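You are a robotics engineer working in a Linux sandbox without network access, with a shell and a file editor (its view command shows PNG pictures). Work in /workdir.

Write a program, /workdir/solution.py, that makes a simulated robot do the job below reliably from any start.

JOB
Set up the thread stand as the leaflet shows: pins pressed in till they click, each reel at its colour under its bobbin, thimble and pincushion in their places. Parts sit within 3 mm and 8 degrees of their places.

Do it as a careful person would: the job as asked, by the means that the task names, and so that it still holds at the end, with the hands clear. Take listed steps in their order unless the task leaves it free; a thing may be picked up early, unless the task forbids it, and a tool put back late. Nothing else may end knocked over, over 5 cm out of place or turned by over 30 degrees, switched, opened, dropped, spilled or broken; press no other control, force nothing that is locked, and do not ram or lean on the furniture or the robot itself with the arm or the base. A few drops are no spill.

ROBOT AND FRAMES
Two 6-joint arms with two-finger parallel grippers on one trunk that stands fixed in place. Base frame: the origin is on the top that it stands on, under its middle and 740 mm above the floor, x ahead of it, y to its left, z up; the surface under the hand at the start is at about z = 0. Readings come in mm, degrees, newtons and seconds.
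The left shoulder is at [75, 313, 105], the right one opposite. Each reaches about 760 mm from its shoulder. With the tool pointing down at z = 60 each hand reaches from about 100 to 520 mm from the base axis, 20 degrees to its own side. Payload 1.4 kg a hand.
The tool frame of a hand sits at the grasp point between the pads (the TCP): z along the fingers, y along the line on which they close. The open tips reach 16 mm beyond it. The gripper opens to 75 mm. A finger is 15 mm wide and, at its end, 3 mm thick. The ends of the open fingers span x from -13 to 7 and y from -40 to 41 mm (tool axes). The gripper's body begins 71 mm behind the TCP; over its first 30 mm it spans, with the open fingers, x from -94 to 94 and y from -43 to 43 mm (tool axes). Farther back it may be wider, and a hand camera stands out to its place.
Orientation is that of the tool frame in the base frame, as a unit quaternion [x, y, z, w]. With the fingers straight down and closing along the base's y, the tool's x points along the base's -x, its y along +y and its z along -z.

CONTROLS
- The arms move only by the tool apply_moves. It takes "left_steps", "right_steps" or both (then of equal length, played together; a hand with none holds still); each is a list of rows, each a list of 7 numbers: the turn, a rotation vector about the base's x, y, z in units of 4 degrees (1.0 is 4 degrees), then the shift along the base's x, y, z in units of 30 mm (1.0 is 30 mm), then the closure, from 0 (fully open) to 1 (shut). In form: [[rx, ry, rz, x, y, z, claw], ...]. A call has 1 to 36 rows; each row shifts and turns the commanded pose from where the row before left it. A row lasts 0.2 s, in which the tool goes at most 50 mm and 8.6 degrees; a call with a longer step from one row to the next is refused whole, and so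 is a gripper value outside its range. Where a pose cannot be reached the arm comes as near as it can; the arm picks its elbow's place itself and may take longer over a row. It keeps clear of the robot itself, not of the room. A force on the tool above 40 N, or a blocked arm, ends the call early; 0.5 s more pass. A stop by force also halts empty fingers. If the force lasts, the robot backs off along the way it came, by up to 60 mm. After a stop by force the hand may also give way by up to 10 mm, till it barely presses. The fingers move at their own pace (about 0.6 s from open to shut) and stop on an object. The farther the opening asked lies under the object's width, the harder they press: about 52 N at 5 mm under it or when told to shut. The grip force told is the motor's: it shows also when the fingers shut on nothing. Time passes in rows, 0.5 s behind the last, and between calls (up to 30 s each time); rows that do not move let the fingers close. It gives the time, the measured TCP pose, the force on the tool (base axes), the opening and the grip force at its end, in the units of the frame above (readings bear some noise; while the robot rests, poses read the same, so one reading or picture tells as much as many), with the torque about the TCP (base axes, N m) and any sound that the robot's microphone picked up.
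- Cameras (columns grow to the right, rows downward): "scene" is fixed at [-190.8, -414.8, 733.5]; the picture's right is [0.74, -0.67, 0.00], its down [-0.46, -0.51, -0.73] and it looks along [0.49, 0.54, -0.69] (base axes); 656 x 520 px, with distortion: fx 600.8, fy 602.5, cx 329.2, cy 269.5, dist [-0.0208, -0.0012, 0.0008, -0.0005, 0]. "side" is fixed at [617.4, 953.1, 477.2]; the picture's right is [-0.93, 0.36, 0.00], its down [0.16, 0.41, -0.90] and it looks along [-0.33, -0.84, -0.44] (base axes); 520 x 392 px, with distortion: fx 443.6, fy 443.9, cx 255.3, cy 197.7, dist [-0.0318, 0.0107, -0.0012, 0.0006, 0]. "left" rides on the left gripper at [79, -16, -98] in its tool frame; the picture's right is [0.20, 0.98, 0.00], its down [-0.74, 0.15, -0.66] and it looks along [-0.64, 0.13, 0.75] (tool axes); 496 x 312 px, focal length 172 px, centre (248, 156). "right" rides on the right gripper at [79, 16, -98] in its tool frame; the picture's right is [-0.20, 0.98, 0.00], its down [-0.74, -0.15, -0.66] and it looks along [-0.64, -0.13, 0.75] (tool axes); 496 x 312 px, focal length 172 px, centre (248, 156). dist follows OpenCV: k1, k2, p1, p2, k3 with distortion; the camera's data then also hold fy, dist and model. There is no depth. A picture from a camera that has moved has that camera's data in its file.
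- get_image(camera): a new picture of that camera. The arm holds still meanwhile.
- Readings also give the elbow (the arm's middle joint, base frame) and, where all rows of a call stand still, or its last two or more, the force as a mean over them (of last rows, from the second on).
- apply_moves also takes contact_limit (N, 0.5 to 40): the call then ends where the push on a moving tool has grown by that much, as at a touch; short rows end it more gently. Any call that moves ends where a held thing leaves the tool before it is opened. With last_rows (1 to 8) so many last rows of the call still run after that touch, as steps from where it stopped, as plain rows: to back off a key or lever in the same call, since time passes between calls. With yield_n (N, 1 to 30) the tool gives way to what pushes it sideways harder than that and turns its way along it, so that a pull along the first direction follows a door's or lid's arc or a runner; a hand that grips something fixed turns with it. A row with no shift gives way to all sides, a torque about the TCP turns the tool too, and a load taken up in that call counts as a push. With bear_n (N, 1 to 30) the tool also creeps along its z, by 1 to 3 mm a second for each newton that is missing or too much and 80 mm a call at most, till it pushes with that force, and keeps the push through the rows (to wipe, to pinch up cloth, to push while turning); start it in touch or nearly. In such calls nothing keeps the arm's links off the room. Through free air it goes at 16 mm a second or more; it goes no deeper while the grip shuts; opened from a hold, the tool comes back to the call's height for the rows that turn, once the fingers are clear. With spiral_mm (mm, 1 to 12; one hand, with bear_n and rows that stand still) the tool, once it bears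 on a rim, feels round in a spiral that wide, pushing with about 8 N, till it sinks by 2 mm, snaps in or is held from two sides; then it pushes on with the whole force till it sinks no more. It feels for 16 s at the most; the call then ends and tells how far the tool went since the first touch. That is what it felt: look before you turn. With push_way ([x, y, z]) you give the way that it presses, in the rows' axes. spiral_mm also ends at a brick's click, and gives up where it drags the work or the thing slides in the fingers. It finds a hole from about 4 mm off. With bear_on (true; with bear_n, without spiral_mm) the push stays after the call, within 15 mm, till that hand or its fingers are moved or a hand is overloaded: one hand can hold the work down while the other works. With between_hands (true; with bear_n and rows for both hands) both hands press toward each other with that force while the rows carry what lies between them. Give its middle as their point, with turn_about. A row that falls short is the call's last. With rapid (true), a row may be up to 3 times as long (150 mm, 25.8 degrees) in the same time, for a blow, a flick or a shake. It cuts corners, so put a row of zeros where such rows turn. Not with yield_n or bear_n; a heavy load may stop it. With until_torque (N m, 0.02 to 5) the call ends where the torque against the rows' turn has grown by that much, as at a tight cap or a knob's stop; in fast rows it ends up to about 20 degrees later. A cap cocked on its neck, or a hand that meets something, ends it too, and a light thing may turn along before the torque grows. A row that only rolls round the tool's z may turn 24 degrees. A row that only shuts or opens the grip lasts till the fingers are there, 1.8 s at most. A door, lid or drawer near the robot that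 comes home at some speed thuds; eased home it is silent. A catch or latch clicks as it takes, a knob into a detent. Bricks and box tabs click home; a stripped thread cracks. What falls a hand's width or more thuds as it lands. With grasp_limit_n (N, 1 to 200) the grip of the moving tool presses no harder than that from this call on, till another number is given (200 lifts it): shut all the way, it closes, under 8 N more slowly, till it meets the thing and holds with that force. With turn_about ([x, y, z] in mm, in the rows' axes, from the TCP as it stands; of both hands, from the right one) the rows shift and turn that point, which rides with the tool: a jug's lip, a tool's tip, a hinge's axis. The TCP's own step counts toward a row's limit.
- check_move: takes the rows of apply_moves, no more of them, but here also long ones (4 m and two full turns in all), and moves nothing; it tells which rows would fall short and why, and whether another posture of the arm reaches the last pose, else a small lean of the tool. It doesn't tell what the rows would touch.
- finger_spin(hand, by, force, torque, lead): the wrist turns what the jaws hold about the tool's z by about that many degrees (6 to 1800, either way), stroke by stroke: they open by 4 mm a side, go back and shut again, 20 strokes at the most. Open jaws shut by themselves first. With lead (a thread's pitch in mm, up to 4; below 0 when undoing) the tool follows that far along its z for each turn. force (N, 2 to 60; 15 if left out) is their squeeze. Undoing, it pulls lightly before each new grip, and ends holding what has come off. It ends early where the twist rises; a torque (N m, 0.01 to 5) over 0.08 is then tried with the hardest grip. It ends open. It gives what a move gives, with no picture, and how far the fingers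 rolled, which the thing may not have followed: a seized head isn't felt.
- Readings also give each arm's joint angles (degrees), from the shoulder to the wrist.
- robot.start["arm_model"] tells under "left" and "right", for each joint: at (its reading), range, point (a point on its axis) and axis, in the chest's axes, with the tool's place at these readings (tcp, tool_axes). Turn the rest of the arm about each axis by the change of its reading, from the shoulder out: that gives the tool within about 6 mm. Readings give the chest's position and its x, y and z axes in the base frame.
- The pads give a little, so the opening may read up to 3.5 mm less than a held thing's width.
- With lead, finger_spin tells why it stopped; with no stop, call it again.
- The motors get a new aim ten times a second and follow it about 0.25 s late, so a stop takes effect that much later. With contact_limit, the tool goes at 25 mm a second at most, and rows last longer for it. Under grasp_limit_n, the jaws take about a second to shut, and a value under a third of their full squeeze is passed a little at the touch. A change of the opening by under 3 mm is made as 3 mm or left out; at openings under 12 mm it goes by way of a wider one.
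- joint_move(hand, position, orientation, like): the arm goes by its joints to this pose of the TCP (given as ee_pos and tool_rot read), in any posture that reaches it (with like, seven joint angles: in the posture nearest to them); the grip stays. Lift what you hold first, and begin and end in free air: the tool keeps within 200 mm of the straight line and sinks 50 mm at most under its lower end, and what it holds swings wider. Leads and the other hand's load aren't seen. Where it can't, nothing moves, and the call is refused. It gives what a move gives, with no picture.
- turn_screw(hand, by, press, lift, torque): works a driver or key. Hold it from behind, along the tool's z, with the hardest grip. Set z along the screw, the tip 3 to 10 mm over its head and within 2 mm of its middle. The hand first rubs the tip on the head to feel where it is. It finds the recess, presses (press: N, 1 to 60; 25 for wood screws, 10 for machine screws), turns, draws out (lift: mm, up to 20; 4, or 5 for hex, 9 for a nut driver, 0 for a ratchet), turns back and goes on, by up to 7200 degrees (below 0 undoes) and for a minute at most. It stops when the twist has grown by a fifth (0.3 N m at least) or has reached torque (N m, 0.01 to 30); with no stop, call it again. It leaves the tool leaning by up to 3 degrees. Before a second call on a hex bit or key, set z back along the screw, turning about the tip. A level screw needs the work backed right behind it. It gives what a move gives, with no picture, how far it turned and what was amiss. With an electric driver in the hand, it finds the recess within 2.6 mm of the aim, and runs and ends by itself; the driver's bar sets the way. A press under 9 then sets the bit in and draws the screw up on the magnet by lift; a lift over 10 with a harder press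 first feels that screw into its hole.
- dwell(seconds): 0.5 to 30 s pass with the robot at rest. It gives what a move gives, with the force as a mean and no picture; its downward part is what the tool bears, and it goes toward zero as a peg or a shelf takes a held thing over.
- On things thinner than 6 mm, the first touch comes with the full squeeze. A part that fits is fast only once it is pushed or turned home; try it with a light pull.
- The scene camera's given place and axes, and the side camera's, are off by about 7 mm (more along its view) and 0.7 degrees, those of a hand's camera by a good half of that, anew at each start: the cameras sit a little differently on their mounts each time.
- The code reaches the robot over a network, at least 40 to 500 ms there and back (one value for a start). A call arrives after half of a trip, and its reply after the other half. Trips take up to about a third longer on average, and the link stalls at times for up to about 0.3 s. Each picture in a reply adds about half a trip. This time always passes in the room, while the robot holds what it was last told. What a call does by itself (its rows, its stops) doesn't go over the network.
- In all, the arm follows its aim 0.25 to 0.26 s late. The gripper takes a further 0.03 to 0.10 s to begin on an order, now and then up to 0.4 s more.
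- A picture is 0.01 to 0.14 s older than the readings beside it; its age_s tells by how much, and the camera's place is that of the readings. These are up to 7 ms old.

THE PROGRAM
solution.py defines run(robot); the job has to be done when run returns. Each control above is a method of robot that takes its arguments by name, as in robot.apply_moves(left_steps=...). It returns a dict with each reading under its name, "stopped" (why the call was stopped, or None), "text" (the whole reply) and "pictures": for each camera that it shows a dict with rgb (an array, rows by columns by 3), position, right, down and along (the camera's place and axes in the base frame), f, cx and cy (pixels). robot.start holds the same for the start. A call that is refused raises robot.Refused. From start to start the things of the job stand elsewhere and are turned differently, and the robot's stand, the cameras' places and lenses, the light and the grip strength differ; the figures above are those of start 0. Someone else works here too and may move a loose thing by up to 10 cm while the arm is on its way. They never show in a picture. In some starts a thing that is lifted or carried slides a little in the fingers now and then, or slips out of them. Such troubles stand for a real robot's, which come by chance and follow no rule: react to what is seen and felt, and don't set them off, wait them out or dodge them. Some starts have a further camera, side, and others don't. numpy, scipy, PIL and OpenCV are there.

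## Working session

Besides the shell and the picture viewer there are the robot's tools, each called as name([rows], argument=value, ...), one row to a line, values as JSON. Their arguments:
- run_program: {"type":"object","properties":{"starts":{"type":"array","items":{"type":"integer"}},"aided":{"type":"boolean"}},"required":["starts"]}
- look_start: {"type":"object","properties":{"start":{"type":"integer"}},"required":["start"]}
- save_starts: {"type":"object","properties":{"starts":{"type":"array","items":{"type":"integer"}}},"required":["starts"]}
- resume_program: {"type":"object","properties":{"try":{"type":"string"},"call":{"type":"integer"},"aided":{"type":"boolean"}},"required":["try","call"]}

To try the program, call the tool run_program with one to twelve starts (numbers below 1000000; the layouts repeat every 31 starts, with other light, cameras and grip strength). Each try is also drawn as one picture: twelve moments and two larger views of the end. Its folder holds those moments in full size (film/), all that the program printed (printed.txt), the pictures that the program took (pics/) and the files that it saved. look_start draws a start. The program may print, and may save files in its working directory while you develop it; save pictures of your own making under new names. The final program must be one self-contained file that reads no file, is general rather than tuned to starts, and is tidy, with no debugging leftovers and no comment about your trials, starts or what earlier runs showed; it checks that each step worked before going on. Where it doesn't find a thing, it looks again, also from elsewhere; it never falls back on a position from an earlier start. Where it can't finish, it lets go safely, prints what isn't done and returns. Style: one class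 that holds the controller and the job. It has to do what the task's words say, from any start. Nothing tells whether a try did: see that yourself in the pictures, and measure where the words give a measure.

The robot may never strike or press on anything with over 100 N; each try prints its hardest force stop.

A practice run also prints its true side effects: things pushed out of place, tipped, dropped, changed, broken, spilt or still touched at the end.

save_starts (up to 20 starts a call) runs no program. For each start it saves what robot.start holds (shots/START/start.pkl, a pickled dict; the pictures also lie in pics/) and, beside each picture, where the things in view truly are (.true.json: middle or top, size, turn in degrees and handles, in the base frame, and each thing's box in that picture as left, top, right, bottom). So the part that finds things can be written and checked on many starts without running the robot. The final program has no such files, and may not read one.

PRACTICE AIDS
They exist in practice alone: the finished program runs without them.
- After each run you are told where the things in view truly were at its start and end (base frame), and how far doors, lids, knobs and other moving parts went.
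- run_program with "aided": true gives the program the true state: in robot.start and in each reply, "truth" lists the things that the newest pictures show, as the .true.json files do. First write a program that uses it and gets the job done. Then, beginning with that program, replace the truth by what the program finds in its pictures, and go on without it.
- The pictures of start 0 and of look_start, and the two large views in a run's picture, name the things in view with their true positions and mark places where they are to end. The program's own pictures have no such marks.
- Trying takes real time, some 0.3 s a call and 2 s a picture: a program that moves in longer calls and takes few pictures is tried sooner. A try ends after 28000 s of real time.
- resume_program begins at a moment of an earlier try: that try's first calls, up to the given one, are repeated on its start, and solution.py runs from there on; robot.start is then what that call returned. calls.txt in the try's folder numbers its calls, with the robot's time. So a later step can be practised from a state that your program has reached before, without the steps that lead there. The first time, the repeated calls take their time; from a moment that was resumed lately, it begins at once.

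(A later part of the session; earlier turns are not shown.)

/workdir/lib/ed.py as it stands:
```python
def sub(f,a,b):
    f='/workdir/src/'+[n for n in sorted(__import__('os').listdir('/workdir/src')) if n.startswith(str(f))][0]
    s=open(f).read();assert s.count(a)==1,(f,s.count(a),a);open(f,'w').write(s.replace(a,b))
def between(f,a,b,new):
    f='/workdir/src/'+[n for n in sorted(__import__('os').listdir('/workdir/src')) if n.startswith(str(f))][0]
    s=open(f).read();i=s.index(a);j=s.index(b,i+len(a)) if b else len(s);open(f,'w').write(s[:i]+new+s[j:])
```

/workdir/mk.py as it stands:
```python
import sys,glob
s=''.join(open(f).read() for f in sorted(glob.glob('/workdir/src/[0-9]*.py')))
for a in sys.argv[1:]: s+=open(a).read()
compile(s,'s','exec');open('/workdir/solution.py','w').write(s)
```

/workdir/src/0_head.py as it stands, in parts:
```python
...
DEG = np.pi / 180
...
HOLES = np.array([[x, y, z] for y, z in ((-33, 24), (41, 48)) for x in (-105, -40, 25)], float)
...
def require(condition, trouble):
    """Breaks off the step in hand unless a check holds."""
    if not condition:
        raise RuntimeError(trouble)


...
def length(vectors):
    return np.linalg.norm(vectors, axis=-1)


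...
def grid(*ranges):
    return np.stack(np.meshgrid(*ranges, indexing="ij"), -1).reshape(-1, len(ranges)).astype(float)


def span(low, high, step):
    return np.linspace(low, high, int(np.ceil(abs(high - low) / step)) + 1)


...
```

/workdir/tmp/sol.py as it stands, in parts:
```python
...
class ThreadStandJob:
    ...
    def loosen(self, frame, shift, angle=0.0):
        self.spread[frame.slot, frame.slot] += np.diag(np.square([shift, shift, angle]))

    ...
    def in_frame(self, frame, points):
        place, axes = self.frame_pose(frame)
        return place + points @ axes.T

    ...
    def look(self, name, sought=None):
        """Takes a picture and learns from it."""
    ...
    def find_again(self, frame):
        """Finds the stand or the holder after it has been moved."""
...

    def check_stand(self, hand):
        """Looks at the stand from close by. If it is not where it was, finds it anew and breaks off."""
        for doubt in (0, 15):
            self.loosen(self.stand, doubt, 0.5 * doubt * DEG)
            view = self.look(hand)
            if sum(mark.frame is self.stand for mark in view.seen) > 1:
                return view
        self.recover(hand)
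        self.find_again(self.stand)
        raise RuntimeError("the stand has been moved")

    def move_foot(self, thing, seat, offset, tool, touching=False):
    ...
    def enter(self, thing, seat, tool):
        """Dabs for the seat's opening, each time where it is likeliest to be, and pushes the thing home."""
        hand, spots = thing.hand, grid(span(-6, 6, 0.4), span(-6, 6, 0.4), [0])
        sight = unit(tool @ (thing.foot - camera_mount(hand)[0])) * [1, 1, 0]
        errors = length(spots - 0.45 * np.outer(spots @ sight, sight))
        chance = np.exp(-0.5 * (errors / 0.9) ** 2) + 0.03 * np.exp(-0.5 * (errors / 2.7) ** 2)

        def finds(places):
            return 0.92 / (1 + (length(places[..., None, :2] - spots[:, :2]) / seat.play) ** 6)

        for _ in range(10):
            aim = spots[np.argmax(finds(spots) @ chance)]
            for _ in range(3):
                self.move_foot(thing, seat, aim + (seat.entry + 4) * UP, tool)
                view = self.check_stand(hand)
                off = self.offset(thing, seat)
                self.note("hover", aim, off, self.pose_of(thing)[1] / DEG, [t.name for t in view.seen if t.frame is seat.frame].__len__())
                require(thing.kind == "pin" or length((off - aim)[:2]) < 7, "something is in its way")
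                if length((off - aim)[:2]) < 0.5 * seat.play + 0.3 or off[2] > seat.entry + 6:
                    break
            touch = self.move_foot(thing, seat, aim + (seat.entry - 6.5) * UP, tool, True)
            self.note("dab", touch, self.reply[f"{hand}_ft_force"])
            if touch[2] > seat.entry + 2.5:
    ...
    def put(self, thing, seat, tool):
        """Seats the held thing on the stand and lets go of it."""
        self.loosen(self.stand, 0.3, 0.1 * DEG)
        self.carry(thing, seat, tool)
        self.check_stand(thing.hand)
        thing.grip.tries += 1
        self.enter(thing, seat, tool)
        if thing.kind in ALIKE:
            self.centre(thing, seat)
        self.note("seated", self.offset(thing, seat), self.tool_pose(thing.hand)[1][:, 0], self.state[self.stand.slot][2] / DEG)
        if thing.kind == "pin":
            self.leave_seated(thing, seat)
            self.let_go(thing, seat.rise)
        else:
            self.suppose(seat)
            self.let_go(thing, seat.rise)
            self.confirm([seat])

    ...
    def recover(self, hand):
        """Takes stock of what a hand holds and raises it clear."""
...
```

```bash
cd /workdir && cat src/2_room.py
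```

```text
    # ---------------------------------------------------------------- the room

    def solids(self, leave_out=()):
        """What stands on the table, as prisms, with the frame or thing that each belongs to."""
        found = [(None, solid) for solid in body_solids(map(self.base, SIDES))]

        def block(frame, middle, top, half, **more):
            if frame.known:
                x, y, _ = self.in_frame(frame, np.array([*middle, 0]))
                found.append((frame, prism(x, y, top, half=half, yaw=self.state[frame.slot][2], **more)))

        block(self.stand, (0, 0), 24, (135, 73.5))
        block(self.stand, (0, 36.5), 48, (135, 37), bottom=24)
        block(self.stand, PEG[:2], 38, (0, 0), radius=5.5, bottom=24)
        block(self.holder, (0, 0), 20, (75, 45))
        block(self.leaflet, (72, 0), 139, (72, 213), slope=1 / np.tan(LEAFLET_LEAN))
        block(self.leaflet, (190, 0), 139, (46, 213), slope=-3.0)
        for thing in self.parts:
            if thing.frame.known and not thing.hand and thing not in leave_out:
                foot, axis = self.pose_of(thing)
                x, y, z = foot + axis * thing.height / 2
                rise = abs(axis[2]) * thing.height / 2 + length(axis[:2]) * thing.radius
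                half = length(axis[:2]) * thing.height / 2
                found.append((thing, prism(x, y, z + rise, thing.radius, (max(half - thing.radius / 2, 0), 0),
                                           np.arctan2(axis[1], axis[0]), z - rise)))
        return [owner for owner, _ in found], np.array([solid for _, solid in found])

    def widen(self, place, radius):
        """Takes it that no wall comes nearer to a place than a radius."""
        self.bounds = np.maximum(self.bounds, BEARINGS @ place + radius)

    def from_walls(self, balls):
        return (self.bounds - balls[..., :3] @ BEARINGS.T - balls[..., 3:]).min((-1, -2))

    def parking(self, hand, work=(0, 0)):
        """The resting posture that is swung as far to the arm's own side as the walls and a place of work allow."""
        swings = np.outer([75, 60, 45, 30, 15, 0], [SIDES[hand] * DEG, 0, 0, 0, 0, 0])
        postures = np.r_[FOLDED + swings, RAISED + swings]
        balls = self.arm_balls(postures, shoulder(hand))[:, 2:]
        room = np.minimum((length(balls[..., :2] - work[:2]) - balls[..., 3]).min(1), 85)
        return postures[np.argmax(np.where((self.from_walls(balls) > 10) | (postures == FOLDED).all(1), room, -np.inf))]

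    @staticmethod
    def arm_balls(joints, base):
        """Balls (x, y, z, radius) that cover an arm's links from the shoulder on; the last is for the hand."""
        places, axes, tool = chain(joints, base)
        balls = [(places[..., 1, :] + (places[..., 2, :] - places[..., 1, :]) * s, r)
                 for s, r in zip(span(0, 1, 1 / 6), (49, 41, 33, 34, 36, 52, 68))]
        balls += [(places[..., 2, :] + (places[..., 3, :] - places[..., 2, :]) * s, 48) for s in span(0.2, 1, 0.2)]
        balls += [(places[..., 4, :] + 78 * axes[..., 4, :], 38)]
        balls += [(places[..., 6, :] + tool @ [-44, 0, z], r) for z, r in ((-205, 44), (-166, 44), (-120, 34))]
        balls += [(places[..., 6, :] + tool @ [-20, 0, -55], 105)]
        return np.stack([np.concatenate([p, np.full(p.shape[:-1] + (1,), r)], -1) for p, r in balls], -2)

    @staticmethod
    def hand_parts(hand, gap):
        """Points on the two fingers, the gripper's body and its camera, in the tool frame."""
        body = np.r_[grid(span(-92, 2, 8), span(-48, 48, 8), [-62]), grid([-92, 2], span(-48, 48, 8), [-75, -88]),
                     grid(span(-92, 2, 8), [-48, 48], [-75, -88])]
        eye, axes = camera_mount(hand)
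        camera = np.r_[eye + grid(span(-12, 12, 6), span(-12, 12, 6), [-4, -26]) @ axes.T,
                       grid(span(0, 72, 8), [-10 * SIDES[hand]], [-112])]
        return [finger(gap, 1), finger(gap, -1), body, camera]

    @staticmethod
    def from_solids(points, balls, solids):
        """How far the points of a hand and the balls of its forearm, in several postures, are from solids."""
        links, tops = balls[:, 5:-1], solids[:, 7] + np.abs(solids[:, 8]) * solids[:, 3]
        tall = solids[tops > (links[..., 2] - links[..., 3]).min() - 40]
        least = (prism_distance(links[..., None, :3], tall) - links[..., 3:]).min((1, 2), initial=50)
        low, high = points.min(1) - 35, points.max(1) + 35
        for solid, top in zip(solids, tops):
            extent = np.hypot(solid[3], solid[4]) + solid[5]
            close = ((low[:, :2] < solid[:2] + extent) & (high[:, :2] > solid[:2] - extent)).all(1)
            close &= (low[:, 2] < top) & (high[:, 2] > solid[6])
            if close.any():
                least[close] = np.minimum(least[close], prism_distance(points[close], solid).min(1))
        return least

    @staticmethod
    def from_arms(points, balls, far):
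        """How far a hand is from its own upper arm, and hand and arm from the balls of the other arm."""
        least = (length(balls[:, 3:-1, None, :3] - far[:, :3]) - balls[:, 3:-1, None, 3] - far[:, 3]).min((1, 2))
        for ball in [*np.swapaxes(balls[:, :5], 0, 1), *np.broadcast_to(far[:, None], (len(far), len(balls), 4))]:
            close = length(ball[:, :3] - balls[:, -1, :3]) < 170 + ball[:, 3]
            apart = length(points[close, ::2] - ball[close, None, :3]).min(1) - ball[close, 3]
            least[close] = np.minimum(least[close], apart)
        return least

    def clearance(self, hand, joints, gap, work=None, load=None, leave_out=()):
        """How far an arm, in each of several postures, stays from the table, the things and the robot.

        At a place of work, the fingertips may come close to its floor and the other arm counts as parked. The robot
        guards itself by its motors' readings, so the postures that these tell have to be clear of it as well.
        """
        def placed(postures, base, parts, step):
            place, tool = forward(postures, base)
            points = place[:, None] + np.concatenate(parts)[::step] @ np.swapaxes(tool, 1, 2)
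            return points, self.arm_balls(postures, base)

        parts, other = self.hand_parts(hand, gap), other_than(hand)
        far, floor = (self.true_joints(other), 0) if work is None else (self.parking(other, work), work[2])
        if load:
            rings = grid(span(0, load.height, 6), np.arange(8) * np.pi / 4)
            parts.append(load.foot + rings[:, :1] * load.axis
                         + load.radius * np.c_[np.cos(rings[:, 1]), np.sin(rings[:, 1])] @ across(load.axis))
        points, balls = placed(self.motor_joints(hand, joints), shoulder(hand), parts[:4], 3)
        far_balls, bases = self.arm_balls(self.motor_joints(other, far), shoulder(other)), [*map(shoulder, SIDES)]
        guarded = np.minimum(self.from_solids(points, balls, np.r_[body_solids(bases), skirts(bases)]),
                             self.from_arms(points, balls, far_balls))
        points, balls = placed(joints, self.base(hand), parts, 2 if work is None else 1)
        if work is not None:
            tips = points[:, :2 * len(parts[0]), 2]
            tips[(tips > floor + 1) & (tips < floor + 10)] = floor + 10
        return np.min([0.45 * guarded + 4.5, points[..., 2].min(1) - min(floor, 0), self.from_walls(balls),
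                       self.from_solids(points, balls, self.solids(leave_out)[1]),
                       self.from_arms(points, balls, self.arm_balls(far, self.base(other)))], 0)

    def leeway(self, hand, joints):
        """How far postures are from the ends of the joints, a straight elbow and a wrist over the shoulder."""
        valid = np.isfinite(joints).all(-1)
        joints = np.nan_to_num(joints)
        motors = self.motor_joints(hand, joints) + self.arms[hand].bias
        margin = np.minimum(np.minimum(motors - LIMITS[0], LIMITS[1] - motors).min(-1), motors[..., 2] + 62 * DEG)
        wrist = chain(motors)[0][..., 4, :2]
        out = wrist[..., 0] * np.cos(motors[..., 0]) + wrist[..., 1] * np.sin(motors[..., 0])
        return np.where(valid & (out > 70), margin, -1.0)

    # ---------------------------------------------------------------- plans

    def route(self, hand, goal, margin=16):
        """The postures of a short way to a goal posture that keeps clear of everything, or None."""
        arm, start = self.arms[hand], self.true_joints(hand)
        gap = arm.gap if arm.load else max(arm.gap, arm.opening)
        ends = np.array([start, goal])
        (end_places, end_tools), tight = forward(ends), self.clearance(hand, ends, gap, load=arm.load)
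        bars = np.minimum(12 * DEG, 0.6 * length(self.motor_joints(hand, ends)[:, None] - arm.barred).min(0))

        def free(joints):
            away = length(forward(joints)[0][:, None] - end_places)
            needed = np.minimum(margin, (tight - 1.5 + 0.15 * away).min(1))
            barred = length(self.motor_joints(hand, joints)[:, None] - arm.barred) < bars
            return ((self.clearance(hand, joints, gap, load=arm.load) >= needed) & ~barred.any(1)
                    & (self.leeway(hand, joints) > min(DEG, self.leeway(hand, ends).min() - DEG)))

        def passable(first, last):
            line = np.linspace(first, last, int(np.abs(last - first).max() / (1.5 * DEG)) + 3)
            return free(line[1::5]).all() and free(line).all()

        if passable(start, goal):
            return ends
        lifts = np.zeros((11, 6))
        lifts[:, 1:4] = np.radians([[-6, 0, 0], [-12, 0, 0], [-20, 0, 0], [-30, 0, 0], [0, -10, 0], [0, -22, 0],
                                    [-14, 10, 0], [-28, 18, 0], [-42, 22, 0], [8, -20, 8], [0, -12, -14]])
        shares = self.random.uniform(-0.15, 1.15, (90, 6))
        spread = start + shares * (goal - start)
        spread[:, 0] += self.random.normal(0, 12 * DEG, 90)
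        spread[:, 1:4] = self.random.uniform(np.radians([-45, -35, -40]), np.radians([15, 25, -7]), (90, 3))
        asides = inverse(end_places + grid([-45, 0, 45], [-45, 0, 45], [25])[:, None], end_tools).reshape(-1, 6)
        nodes = np.r_[start + lifts, goal + lifts, asides[np.isfinite(asides).all(1)], spread, arm.trail]
        nodes = np.r_[ends, nodes[free(nodes)]]
        costs = length((nodes[:, None] - nodes) * [1, 1.2, 1.2, 0.7, 0.6, 0.4]) + 0.15
        costs[0, 1] = costs[1, 0] = 0
        checked = set()
        for _ in range(250):
            before = dijkstra(costs, indices=0, return_predecessors=True)[1]
            if before[1] < 0:
                break
            way = [1]
            while way[0]:
                way.insert(0, before[way[0]])
            for a, b in zip(way, way[1:]):
                if (a, b) not in checked:
                    if not passable(nodes[a], nodes[b]):
                        costs[a, b] = costs[b, a] = 0
                        break
                    checked.add((a, b))
            else:
                return nodes[way]
        return None

    @staticmethod
    def floor_under(thing, foot, axis):
        return foot[2] + min(axis[2] * thing.height, 0) - thing.radius * length(axis[:2])

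    def holds(self, thing, foot, axis, higher, aside, lean=0):
        """The ways to take a thing: the tool's axes by hold and yaw, and its foot and axis in the tool frame."""
        if standing(axis):
            tilts, height, below = TILTS, GRIPS[thing.kind][1] + higher, foot
            tools = attitude(YAWS, tilts[:, None], lean * DEG)
        else:
            tilts, height = np.tile(TILTS, 2), max(thing.radius - 9, 1.6) + min(higher, thing.radius / 3)
            below = foot + axis * (GRIPS[thing.kind][2] + aside * thing.height / 45)
            below[2] = max(below[2] - thing.radius - 2.5, self.floor_under(thing, foot, axis))
            tools = attitude(np.arctan2(axis[1], axis[0]) + np.repeat([0, np.pi], len(TILTS)), tilts)[:, None]
        up = tools[:, 0, 2]
        pad = np.clip(-3 + 6 * np.clip(tilts / (40 * DEG), -1, 1) + aside, -10, 4)[:, None] * [1, 0, 0] + 11 * UP
        lowest = np.minimum(up @ [7, 0, 16], up @ [-13, 0, 16])
        feet = pad - up * (height + (pad * up).sum(1) - lowest)[:, None] + (foot - below) @ tools[:, 0]
        return tools, feet, axis @ tools[:, 0]

    @staticmethod
    def foot_first(thing, foot, axis):
        """Of a held thing whose ends are alike, counts the end that points out of the fingers as its foot."""
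        flip = (axis[..., 2:] > 0) & (thing.kind in ALIKE)
        return foot + flip * axis * thing.height, np.where(flip, -axis, axis)

    def stances(self, hand, thing, tools, feet, foot, floor, rise, gap):
        """The cost of each hold and yaw for having a thing's foot at a place, and for lifting it off."""
        places = foot - (tools @ feet[:, None, :, None])[..., 0]
        low, high = self.posture(hand, places, tools), self.posture(hand, places + rise, tools)
        leeway = np.minimum(self.leeway(hand, low), self.leeway(hand, high))
        good, cost = leeway > 2.5 * DEG, np.full(leeway.shape, np.inf)
        if good.any():
            beneath = [part for part in self.parts if part.done and length((self.pose_of(part)[0] - foot)[:2]) < 5]
            batches = np.array_split(np.r_[low[good], high[good]], good.sum() // 100 + 1)
            clear = np.concatenate([self.clearance(hand, joints, gap, np.r_[foot[:2], floor], None, [thing, *beneath])
                                    for joints in batches]).reshape(2, -1).min(0)
            cost[good] = (np.where(clear > 1.5, np.maximum(10 - clear, 0) ** 2 / 6, np.inf)
                          + np.maximum(7 - leeway[good] / DEG, 0) ** 2 / 12
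                          + (low[good, 4] / (45 * DEG)) ** 2 + (low[good, 5] / (110 * DEG)) ** 2
                          + (np.maximum(-low[good, 2] - 30 * DEG, 0) / (25 * DEG)) ** 2)
        for used, tool, place in thing.tried:
            if used == hand and length(place - foot) < 15:
                cost += 8 * np.exp(-((tools - tool) ** 2).sum((-1, -2)) / 0.3)
        return cost

    def seatings(self, hand, thing, feet, ups, seat):
        """The costs and tool axes, by hold and yaw, for seating a thing with a direction of the tool upward.

        A camera that looks almost level cannot tell a bobbin's distance well, and does not see a pin's hole.
        """
        tools, foot = turn(2, YAWS) @ (uprighting(ups @ DOWN) @ DOWN)[:, None], self.in_frame(seat.frame, seat.point)
        cost = self.stances(hand, thing, tools, feet, foot, foot[2] if seat.entry else -5, seat.rise * UP,
                            GRIPS[thing.kind][0] + 12)
        if seat.entry and (thing.kind == "pin" or thing.kind == "bobbin" and not thing.detours):
            cost[ups[:, 0] < -np.sin(STEEPEST[thing.kind])] = np.inf
        return cost, tools

    def plans(self, thing, foot, axis, seat):
        """The ways of taking a thing to a seat, if need be by way of the table, the best first.

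        Where room is short, the hand opens less, comes in along its fingers, and takes the thing higher up or
        with the edge of its pads.
        """
        options, (width, _, _, higher) = [], GRIPS[thing.kind]
        for extra, spare, run, *hold in ((0, 16, 0, 0, 0), (1, 14, 0.6, 0, 0), (2, 12, 1.5, 0, 0),
                                         (3, 10, 1.2, higher, 0), (6, 10, 1.5, 0, 8), (6, 10, 1.5, 0, -8)):
            if any(option.cost < extra + 1 for option in options):
                break
            tools, feet, axes = self.holds(thing, foot, axis, *hold)
            held_feet, held_axes = self.foot_first(thing, feet, axes)
            awkward = np.minimum(((np.arctan2(-held_axes[:, 0], -held_axes[:, 2]) - 10 * DEG) / (25 * DEG)) ** 2, 20)
            for hand in SIDES:
                found = self.reaches(hand, thing, foot, axis, tools, feet, width + spare, run)
                rows, onward = sorted({option.row for option in found}), np.zeros(len(feet))
                if rows:
                    onward[rows] = self.seatings(hand, thing, held_feet[rows], held_axes[rows], seat)[0].min(1)
                onward = np.minimum(onward, np.inf if thing.kind == "pin" and standing(axis) else DETOUR) + awkward
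                for option in found:
                    option.cost += extra + onward[option.row]
                options += [option for option in found if np.isfinite(option.cost)]
        return sorted(options, key=lambda option: option.cost)

    def reaches(self, hand, thing, foot, axis, tools, feet, gap, run):
        """Those of some holds that a hand can get to, on a slant with some run unless the thing is in a socket."""
        ways = backing(tools, run * (thing.frame is thing.own))
        cost = self.stances(hand, thing, tools, feet, foot, self.floor_under(thing, foot, axis),
                            self.lift(thing, axis) * ways, gap)
        good = np.isfinite(cost)
        eyes = foot + (tools @ (camera_mount(hand)[0] - feet)[:, None, :, None])[good][..., 0]
        sights = np.linspace(foot + axis * thing.height * 0.7, eyes, 12)[1:, :, None]
        cost[good] += 4 * (prism_distance(sights, self.solids([thing])[1]) < 0).any((0, 2))
        return [Record(cost=cost[i, j], thing=thing, hand=hand, row=i, tool=tools[i, j], hold=feet[i], way=ways[i, j],
                       gap=gap, drags=False) for i, j in np.argwhere(good)]

    def drags(self, thing):
        """The ways of sliding a cramped thing out: a bobbin under the shut fingers, a thimble between leaning ones."""
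        (foot, axis), (width, height, _, higher), options = self.pose_of(thing), GRIPS[thing.kind], []
        styles = {"bobbin": [(0, 1.2, thing.height - height, -8, 0)],
                  "thimble": [(width + 14, 0.45, higher, 0, lean) for lean in (-30, -20, -10, 10, 20, 30)]}
        for (gap, run, *hold), hand in itertools.product(styles.get(thing.kind, []) * standing(axis), SIDES):
            tools, feet, _ = self.holds(thing, foot, axis, *hold)
            rows = (TILTS < 0) | (gap > 0)
            options += self.reaches(hand, thing, foot, axis, tools[rows], feet[rows], gap, run)
        for option in options:
            option.cost, option.drags = option.cost + DRAG_COST, True
        return options

    @staticmethod
    def varied(options, count):
        """The best of some options one after the other, each unlike those before it."""
        costs, tools = np.array([option.cost for option in options]), np.array([option.tool for option in options])
        for _ in range(min(count, len(options))):
            best = costs.argmin()
            yield options[best]
            same = [option.hand == options[best].hand and option.thing is options[best].thing for option in options]
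            costs += 5 * np.exp(-((tools - tools[best]) ** 2).sum((1, 2)) / 0.1) * same
            costs[best] = np.inf

    @staticmethod
    def lift(thing, axis):
        """How far over its grip the hand stays while it travels."""
        return max(thing.height + 12, 52) - GRIPS[thing.kind][1] if standing(axis) else 45

    def free_spots(self, hand, goal):
        """Clear places on the table in easy reach of a hand, well apart, those near a goal first."""
        spots, chosen = grid(span(130, 430, 25), span(-420, 420, 25), [0]), []
        room = prism_distance(spots[:, None], self.solids()[1], flat=True).min(1)
        room = np.minimum(room, (self.bounds - spots @ BEARINGS.T).min(1) - 100)
        cost = (length(spots - goal) + 2 * np.abs(length(spots - shoulder(hand)) - 300) - 4 * np.minimum(room, 90))
        for spot in spots[room > 40][np.argsort(cost[room > 40])]:
            if len(chosen) < 10 and all(length(spot - other) > 70 for other in chosen):
                chosen.append(spot)
        return chosen
```

```bash
cd /workdir && cat src/4_motion.py
```

```text
    # ---------------------------------------------------------------- moves

    def commands_for(self, hand, path, push):
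        """The motors' commands that lead through true postures, allowing for the joints' errors, droop and play.

        A push (N) for each posture leads the motors on so far that the tool presses straight down with it.
        """
        arm, path = self.arms[hand], np.asarray(path)
        places, axes, _ = chain(path)
        levers = np.cross(axes, places[:, 6:] - places[:, :6])[..., 2] / 1000
        motors = self.motor_joints(hand, path) - np.reshape(push, (-1, 1)) * levers / STIFFNESS
        commands, reached, way = [arm.command], arm.joints.copy(), np.zeros(6)
        for target in motors:
            moving = np.abs(target - reached) > 0.07 * DEG
            way, reached = np.where(moving, np.sign(target - reached), way), np.where(moving, target, reached)
            lead = np.where(moving, PLAY * way, np.clip(commands[-1] - target - arm.bias, -PLAY, PLAY))
            commands.append(np.clip(target + arm.bias + lead, LIMITS[0] + 0.5 * DEG, LIMITS[1] - 0.5 * DEG))
        turns, shifts = steps_between(commands)
        counts = np.maximum(length(turns) / (7.5 * DEG), length(shifts) / 44).astype(int) + 2
        return np.concatenate([np.linspace(a, b, n)[1:] for a, b, n in zip(commands, commands[1:], counts)]), way

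    def rows_for(self, hand, commands):
        arm = self.arms[hand]
        turns, shifts = steps_between([arm.command, *commands])
        return np.c_[turns / (4 * DEG), shifts / 30, np.full(len(shifts), 1 - arm.opening / FULL_GAP)].tolist()

    def drive(self, hand, path, touching=False, push=0.0):
        """Leads an arm through true postures, one a row."""
        arm = self.arms[hand]
        commands, way = self.commands_for(hand, path, push)
        for batch in np.split(commands, range(36, len(commands), 36)):
            self.take_readings(self.robot.apply_moves(**{f"{hand}_steps": self.rows_for(hand, batch)}))
            row = self.barred_row(hand, batch, self.reply["text"])
            if self.reply["stopped"]:
                arm.command, arm.in_step = arm.joints, False
            else:
                arm.command = batch[-1] if row is None else self.reached([arm.command, *batch][row:row + 2])
                arm.in_step &= row is None
            if not np.any(push):
                require(row is None, f"the {hand} arm fell short")
                require(not self.bumped, f"the {hand} arm has met something")
            require(not arm.load or self.has(hand, arm.load), "it left the fingers")
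        if not touching:
            arm.bias = arm.bias + 0.5 * np.abs(way) * np.clip(arm.command - arm.joints - PLAY * way - arm.bias,
                                                              -1.5 * DEG, 1.5 * DEG)

    def barred_row(self, hand, commands, answer):
        """The row that the robot does not let an arm reach, if any. Its posture is avoided for a while."""
        found = re.search(r"(?:fall short|as the arm can): rows? (\d+)", answer)
        if not found:
            return None
        row = min(int(found[1]), len(commands)) - 1
        self.arms[hand].barred = np.r_[self.arms[hand].barred[-30:], [commands[row]]]
        return row

    def reached(self, ends):
        """The command at which the last call's row between two commands has fallen short."""
        found = re.search(r"short by ([\d.]+) mm", self.reply["text"])
        left = float(found[1]) / max(length(steps_between(ends)[1][0]), 1) if found else 1
        return ends[1] + min(left, 1) * (ends[0] - ends[1])

    def has(self, hand, thing):
        return self.arms[hand].gap > 0.4 * GRIPS[thing.kind][0]

    def get_in_step(self, hand):
        """Tells the arm where it is as an absolute pose, if it is let, so that its commanded pose is known again."""
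        arm = self.arms[hand]
        if not arm.in_step:
            command = np.clip(arm.joints + arm.bias, LIMITS[0] + DEG, LIMITS[1] - DEG)
            place, tool = forward(command, shoulder(hand))
            with contextlib.suppress(self.robot.Refused):
                self.take_readings(self.robot.joint_move(hand=hand, position=place.tolist(),
                                                         orientation=Rotation.from_matrix(tool).as_quat().tolist()))
                arm.command, arm.in_step = command, True

    def path_to(self, hand, goal, beyond=()):
        """A clear path to a posture, or None. The robot has to allow it, and also some postures beyond it."""
        arm, margins = self.arms[hand], [16, 9, 4]
        self.get_in_step(hand)
        for _ in range(6 * np.isfinite([goal, *beyond]).all()):
            way, path = self.route(hand, goal, margins[0]), []
            if way is None:
                del margins[0]
                if not margins:
                    break
                continue
            for a, b in zip(way, way[1:]):
                places = forward(np.linspace(a, b, 9))[0]
                count = max(length(np.diff(places, axis=0)).sum() / 26, np.abs(b - a).sum() / (5 * DEG))
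                shares = np.linspace(0, 1, int(count) + 5)[1:]
                path += list(a + (shares - 0.45 * np.sin(2 * np.pi * shares) / (2 * np.pi))[:, None] * (b - a))
            commands = self.commands_for(hand, [*path, *beyond], 0)[0]
            last = len(commands) - len(beyond)
            commands = np.r_[commands[:last][::-(last // (36 - len(beyond)) + 1)][::-1], commands[last:]]
            row = self.check(hand, commands)
            if row is None:
                arm.trail = np.r_[arm.trail[-24:], way[:-1]]
                return path
            if row >= len(commands) - 2 - len(beyond):
                break
            if row < 3:
                self.back_off(hand)
        return None

    def check(self, hand, commands):
        """The first of some commands that the robot would not let an arm reach, if any."""
        answer = self.robot.check_move(**{f"{hand}_steps": self.rows_for(hand, commands)})["text"]
        if "short" in answer: self.note("barred", hand, len(commands), answer[answer.find("(row"):][:80])
        return self.barred_row(hand, commands, answer)

    def back_off(self, hand):
        """Turns one joint of an arm that is hemmed in toward more room, if the robot allows it."""
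        arm, joints = self.arms[hand], np.r_[np.eye(6)[:4], -np.eye(6)[:4]]
        paths = self.true_joints(hand) + joints[:, None] * span(0, 12, 3)[:, None] * DEG
        room = np.array([self.clearance(hand, path, arm.gap, load=arm.load) for path in paths])
        for k in np.argsort(-room.mean(1)):
            if room[k].min() > min(room[k, 0] - 1, 9) and self.leeway(hand, paths[k, -1]) > 0:
                if self.check(hand, self.commands_for(hand, paths[k], 0)[0]) is None:
                    self.note("back off", hand, k, room[k])
                    self.drive(hand, paths[k])
                    return

    def travel(self, hand, goal):
        """Takes an arm through free air to a posture."""
        path = self.path_to(hand, goal)
        require(path, f"the {hand} arm finds no clear way")
        self.drive(hand, path)

    def glide(self, hand, place, tool, pace=5.0, touching=False):
        """Moves the TCP along a straight line, by pace a row."""
        start, axes = self.tool_pose(hand)
        twist = spin_of(tool @ axes.T)
        shares = np.linspace(0, 1, int(max(length(place - start) / pace, length(twist) / (2 * DEG))) + 2)[1:, None]
        path = self.posture(hand, start + shares * (place - start), spin(shares * twist) @ axes)
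        require(np.isfinite(path).all(), "it is out of reach")
        self.drive(hand, path, touching)

    def trim(self, hand, point, place, tool, tolerance):
        """Brings a point of the tool to where a pose would put it, by moving as few joints as will do."""
        goal = place + tool @ point
        for attempt in range(7):
            joints = self.true_joints(hand)
            places, axes, now = chain(joints, self.base(hand))
            here = places[6] + now @ point
            weights = np.array([1, 1, 0.5, 25, 25, 6])
            miss = np.r_[goal - here, spin_of(tool @ now.T)] * weights
            if length(miss) < tolerance or attempt == 6 or miss[2] < 0 and self.reply[f"{hand}_ft_force"][2] > 3.5:
                break
            slope = np.r_[np.cross(axes, here - places[:6]).T, axes.T] * weights[:, None]
            options = []
            for used in itertools.product((0, 1), repeat=6):
                step = np.linalg.lstsq(np.r_[slope * used, 8 * np.eye(6)], np.r_[miss, np.zeros(6)], rcond=None)[0]
                step[np.abs(step) < 0.08 * DEG] = 0
                jerk = ((slope * JERK * (step != 0)) ** 2).sum()
                options.append((length(miss - slope @ step) ** 2 + 0.5 * jerk, step))
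            step = min(options, key=lambda option: option[0])[1]
            if not step.any():
                break
            self.drive(hand, [joints + step] * 2)

    def set_gap(self, hand, gap, squeeze=200):
        arm = self.arms[hand]
        arm.opening = float(np.clip(gap, 0, FULL_GAP))
        rows = [[0] * 6 + [1 - arm.opening / FULL_GAP]] * 3
        self.take_readings(self.robot.apply_moves(**{f"{hand}_steps": rows}, grasp_limit_n=squeeze))

    def look(self, name, sought=None):
        """Takes a picture and learns from it."""
        view = self.view_of(name, self.robot.get_image(camera=name)["pictures"][name])
        arm = self.arms.get(name)
        if arm and arm.tips_seen < 3 and arm.gap > 60 and not arm.load:
            self.calibrate_camera(view)
            self.mask_arms(view)
        if arm and arm.load:
            self.see_load(view, arm.load)
        self.see(view, sought)
        return view
```

```bash
cd /workdir && grep -n "    def " src/3_vision.py src/1_filter.py | cut -c1-150 && sed -n '/    def see(self/,/    def [a-z_]*(self.*leaflet/p' src/3_vision.py | head -90
```

```text
src/3_vision.py:3:    def view_of(self, name, picture):
src/3_vision.py:22:    def mask_arms(self, view):
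src/3_vision.py:40:    def class_map(self, view, label):
src/3_vision.py:70:    def clear_of(self, view, thing, foot, axis, owners, solids):
src/3_vision.py:95:    def outline(view, thing, foot, axis):
src/3_vision.py:106:    def locate(self, view, thing, foot, axis, reach, clear):
src/3_vision.py:125:        def crop(image):
src/3_vision.py:145:    def contour(self, view, thing, foot, axis, clear):
src/3_vision.py:171:    def trace(view, pixels, normals, reach):
src/3_vision.py:184:    def fit(self, view, thing, foot, axis, clear, slack, pivot):
src/3_vision.py:186:        def posed(amounts):
src/3_vision.py:210:    def measure(self, view, thing, foot, axis, reach, room):
src/3_vision.py:227:    def sighting_of(self, view, thing, fit):
src/3_vision.py:235:    def reconcile(self, view, sightings, prior):
src/3_vision.py:250:    def see(self, view, sought=None):
src/3_vision.py:297:    def label_of(thing):
src/3_vision.py:300:    def discover(self, view):
src/3_vision.py:326:    def identify(self, view, thing, pixel, area, room):
src/3_vision.py:328:        def foot_of(candidate, middle):
src/3_vision.py:351:    def unexplained(self, view, thing):
src/3_vision.py:370:    def track_down(self, thing, views):
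src/3_vision.py:372:        def votes(points):
src/3_vision.py:408:    def resting(self, thing, seed, votes, solids, leaning):
src/3_vision.py:426:    def agreed(self, thing, middle, axis, views, room):
src/3_vision.py:444:    def collar_shown(view, foot, axis):
src/3_vision.py:451:    def settled(self, thing, middle, axis):
src/3_vision.py:463:    def search(self, views, pattern, low, high, yaws):
src/3_vision.py:478:        def scores(places, yaw, blurred):
src/3_vision.py:485:        def best_of(places, angles, blurred):
src/3_vision.py:496:    def find_furniture(self, views, frames):
src/3_vision.py:498:        def patch(label, weight, aside, heights):
src/3_vision.py:503:        def border(half_x, half_y, z):
src/3_vision.py:540:    def calibrate_camera(self, view):
src/1_filter.py:5:    def __init__(self, robot):
src/1_filter.py:36:    def add_state(self, mean, spread):
src/1_filter.py:43:    def add_arm(self):
src/1_filter.py:50:    def add_frame(self):
src/1_filter.py:54:    def set_frame(self, frame, pose, spread):
src/1_filter.py:60:    def loosen(self, frame, shift, angle=0.0):
src/1_filter.py:64:    def spread_of(frame, spread):
src/1_filter.py:67:    def add_thing(self, kind, colour=None, frame=None, foot=(0, 0, 0), name=None):
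src/1_filter.py:75:    def frame_pose(self, frame):
src/1_filter.py:79:    def in_frame(self, frame, points):
src/1_filter.py:83:    def pose_of(self, thing):
src/1_filter.py:87:    def middle_of(self, thing):
src/1_filter.py:91:    def error_model(self, hand, joints):
src/1_filter.py:100:    def joint_error(self, hand, joints):
src/1_filter.py:103:    def true_joints(self, hand):
src/1_filter.py:107:    def motor_joints(self, hand, joints):
src/1_filter.py:110:    def base(self, hand):
src/1_filter.py:113:    def tool_pose(self, hand):
src/1_filter.py:116:    def posture(self, hand, place, tool):
src/1_filter.py:120:    def read_joints(hand, reply):
src/1_filter.py:131:    def take_readings(self, reply):
src/1_filter.py:142:    def unsettle(self, hand, keep, scale):
src/1_filter.py:150:    def aim(self, view):
src/1_filter.py:169:    def predict(self, view, frame, point):
src/1_filter.py:181:    def correct(self, view, sightings):
src/1_filter.py:212:    def sighting(view, frame, point, seen, scatter, pixels):
    def see(self, view, sought=None):
        """Corrects the filter by the known things in a picture and looks for those that are missing."""
        prior, sightings, tried, absent, kept = (self.state.copy(), self.spread.copy()), [], {}, {}, []
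        self.aim(view)
        for _ in range(3):
            room, count = self.solids(), len(sightings)
            for k, thing in enumerate(self.things):
                if not thing.frame.known or thing.hand or any(s.thing is thing for s in sightings):
                    continue
                local, slope = self.predict(view, thing.frame, thing.foot + thing.axis * thing.height / 2)
                pixel = project(view, self.middle_of(thing))
                scale = view.focal[0] / max(local[2], 1)
                if not (np.abs(pixel - view.size / 2) < view.size / 2).all() or scale * thing.radius < 1.6:
                    continue
                lateral = np.c_[np.eye(2), -local[:2] / local[2]] @ slope
                doubt = 3 * np.sqrt(np.linalg.eigvalsh(lateral @ self.spread @ lateral.T)[-1]) + 2
                limit = {"hole": 14, "pin": 22, "mast": 12 * (view.name in SIDES and local[2] < 400)}.get(thing.kind, 120)
                if doubt > min(limit, 0.6 * tried.get(k, np.inf)):
                    continue
                tried[k] = doubt
                match, fit = self.measure(view, thing, *self.pose_of(thing), min(doubt * scale + 1, 70), room)
                absent[k] = (match.expected > 0.36 if thing is sought and standing(thing.axis)
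                             else match.expected > 0.7 and match.quality < 0.3)
                if fit:
                    sightings.append(self.sighting_of(view, thing, fit))
            if len(sightings) == count:
                break
            kept = self.reconcile(view, sightings, prior)
            if 0 < sum(s.frame is self.stand for s in kept) < 3 and self.spread_of(self.stand, prior[1]) > 12:
                kept = self.reconcile(view, [s for s in kept if s.frame is not self.stand], prior)
        view.seen = [sighting.thing for sighting in kept]
        for sighting, thing in zip(kept, view.seen):
            if not standing(thing.axis) and view.name in SIDES:
                thing.axis = inclined(sighting.axis, thing.axis[2]) @ self.frame_pose(thing.frame)[1]
                thing.foot = sighting.point - thing.axis * thing.height / 2
        for k in tried:
            thing = self.things[k]
            if thing in view.seen:
                thing.sightings, thing.misses = thing.sightings + (view.name in SIDES), 0
                if thing.sightings and not thing.fallen:
                    self.widen(self.middle_of(thing), 200)
            elif absent[k] or any(s.thing is thing for s in sightings):
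                thing.misses += 1
        self.discover(view)
        view.maps.clear()

    @staticmethod
    def label_of(thing):
        return thing.colour or {"pincushion": "red", "thimble": "steel", "pin": "brass"}[thing.kind]

    def discover(self, view):
        """Looks all over a picture for things that stand on the table, but whose place is unknown or in doubt."""
        wanted = [t for t in self.parts if t.frame is t.own and not (t.hand or t.fallen or t in view.seen)
                  and (t.misses or not t.frame.known or view.name in SIDES and not t.sightings)]
        if not wanted or not self.leaflet.known:
            return
        room, taken = self.solids(wanted), view.arms.copy()
        for solid in room[1]:
            paint(taken, project(view, prism_corners(solid)), margin=2)
        for mask in view.fingers.values():
            taken |= mask
        view.ground = self.class_map(view, "table") * (1 - taken)
        for thing in wanted:
            patches = (self.class_map(view, self.label_of(thing)) > 0).astype(np.uint8)
            _, _, stats, centres = cv2.connectedComponentsWithStats(patches)
            fits = [self.identify(view, thing, centre, stat[4], room) for stat, centre in zip(stats[1:], centres[1:])
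                    if stat[4] > 5 and not taken[int(centre[1]), int(centre[0])]]
            best = max(filter(None, fits), key=lambda fit: fit.score, default=None)
            if best:
                self.leave_loose(thing, best.rest, UP, 40)
                self.correct(view, [self.sighting_of(view, thing, best)])
                thing.sightings = 0
                view.seen.append(thing)
                for _, _, pixels in self.outline(view, thing, *self.pose_of(thing)):
                    paint(taken, pixels, margin=2)

    def identify(self, view, thing, pixel, area, room):
        """The fit of a thing that stands on the table to a patch of its colour, or None."""
        def foot_of(candidate, middle):
            return at_height(view, middle, candidate.height / 2) * [1, 1, 0]

        foot = foot_of(thing, pixel)
        scale = view.focal[0] / max((foot - view.place) @ view.axes[:, 2], 1)
        size = scale ** 2 * thing.radius * np.hypot(2 * thing.height, np.pi * thing.radius)
        around = sample(view.ground, project(view, foot + turn(2, YAWS)[:, :, 0] * (thing.radius + 22))[None])
        if not (foot[0] > -130 and min(length(foot - shoulder(hand)) for hand in SIDES) < 700
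                and scale * thing.radius > 2 and 0.08 < area / size < 1.8
                and (around > 0).sum() > 5 + 2 * (around < 0).sum()):
            return None
        match, fit = self.measure(view, thing, foot, UP, scale * max(thing.radius, thing.height / 3) + 2, room)
```

```bash
cd /workdir && cp -r src src_bak9 && PYTHONPATH=lib python - <<'E'
from ed import *
sub(5,'''    def check_stand(self, hand):
        """Looks at the stand from close by. If it is not where it was, finds it anew and breaks off."""
        for doubt in (0, 15):
            self.loosen(self.stand, doubt, 0.5 * doubt * DEG)
            view = self.look(hand)
            if sum(mark.frame is self.stand for mark in view.seen) > 1:
                return view
        self.recover(hand)
        self.find_again(self.stand)
        raise RuntimeError("the stand has been moved")
''','''    def check_stand(self, thing):
        """Looks at the stand past a held thing. If it is not seen where it was, finds it anew and breaks off."""
        former = self.in_frame(self.stand, HOLES)
        for doubt in (0, 15):
            self.loosen(self.stand, doubt, 0.5 * doubt * DEG)
            view = self.look(thing.hand)
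            if sum(mark.frame is self.stand for mark in view.seen) > 1:
                return view
        self.recover(thing.hand)
        self.find_again(self.stand)
        require(length(self.in_frame(self.stand, HOLES) - former).max() < 12, "the stand has been moved")
        thing.grip.tries += 1
        raise RuntimeError("the camera does not see past it")
''')
sub(5,'view = self.check_stand(hand)','view = self.check_stand(thing)')
sub(5,'self.check_stand(thing.hand)\n        thing.grip','self.check_stand(thing)\n        thing.grip')
sub(5,'''        hand, spots = thing.hand, grid(span(-6, 6, 0.4), span(-6, 6, 0.4), [0])''','''        hand, spots = thing.hand, grid(span(-6, 6, 0.4), span(-6, 6, 0.4), [0])''')
E
python mk.py src/dev.py && python -c "
print([(s,s%31) for s in range(113,125)])"
```

```text
[(113, 20), (114, 21), (115, 22), (116, 23), (117, 24), (118, 25), (119, 26), (120, 27), (121, 28), (122, 29), (123, 30), (124, 0)]
```

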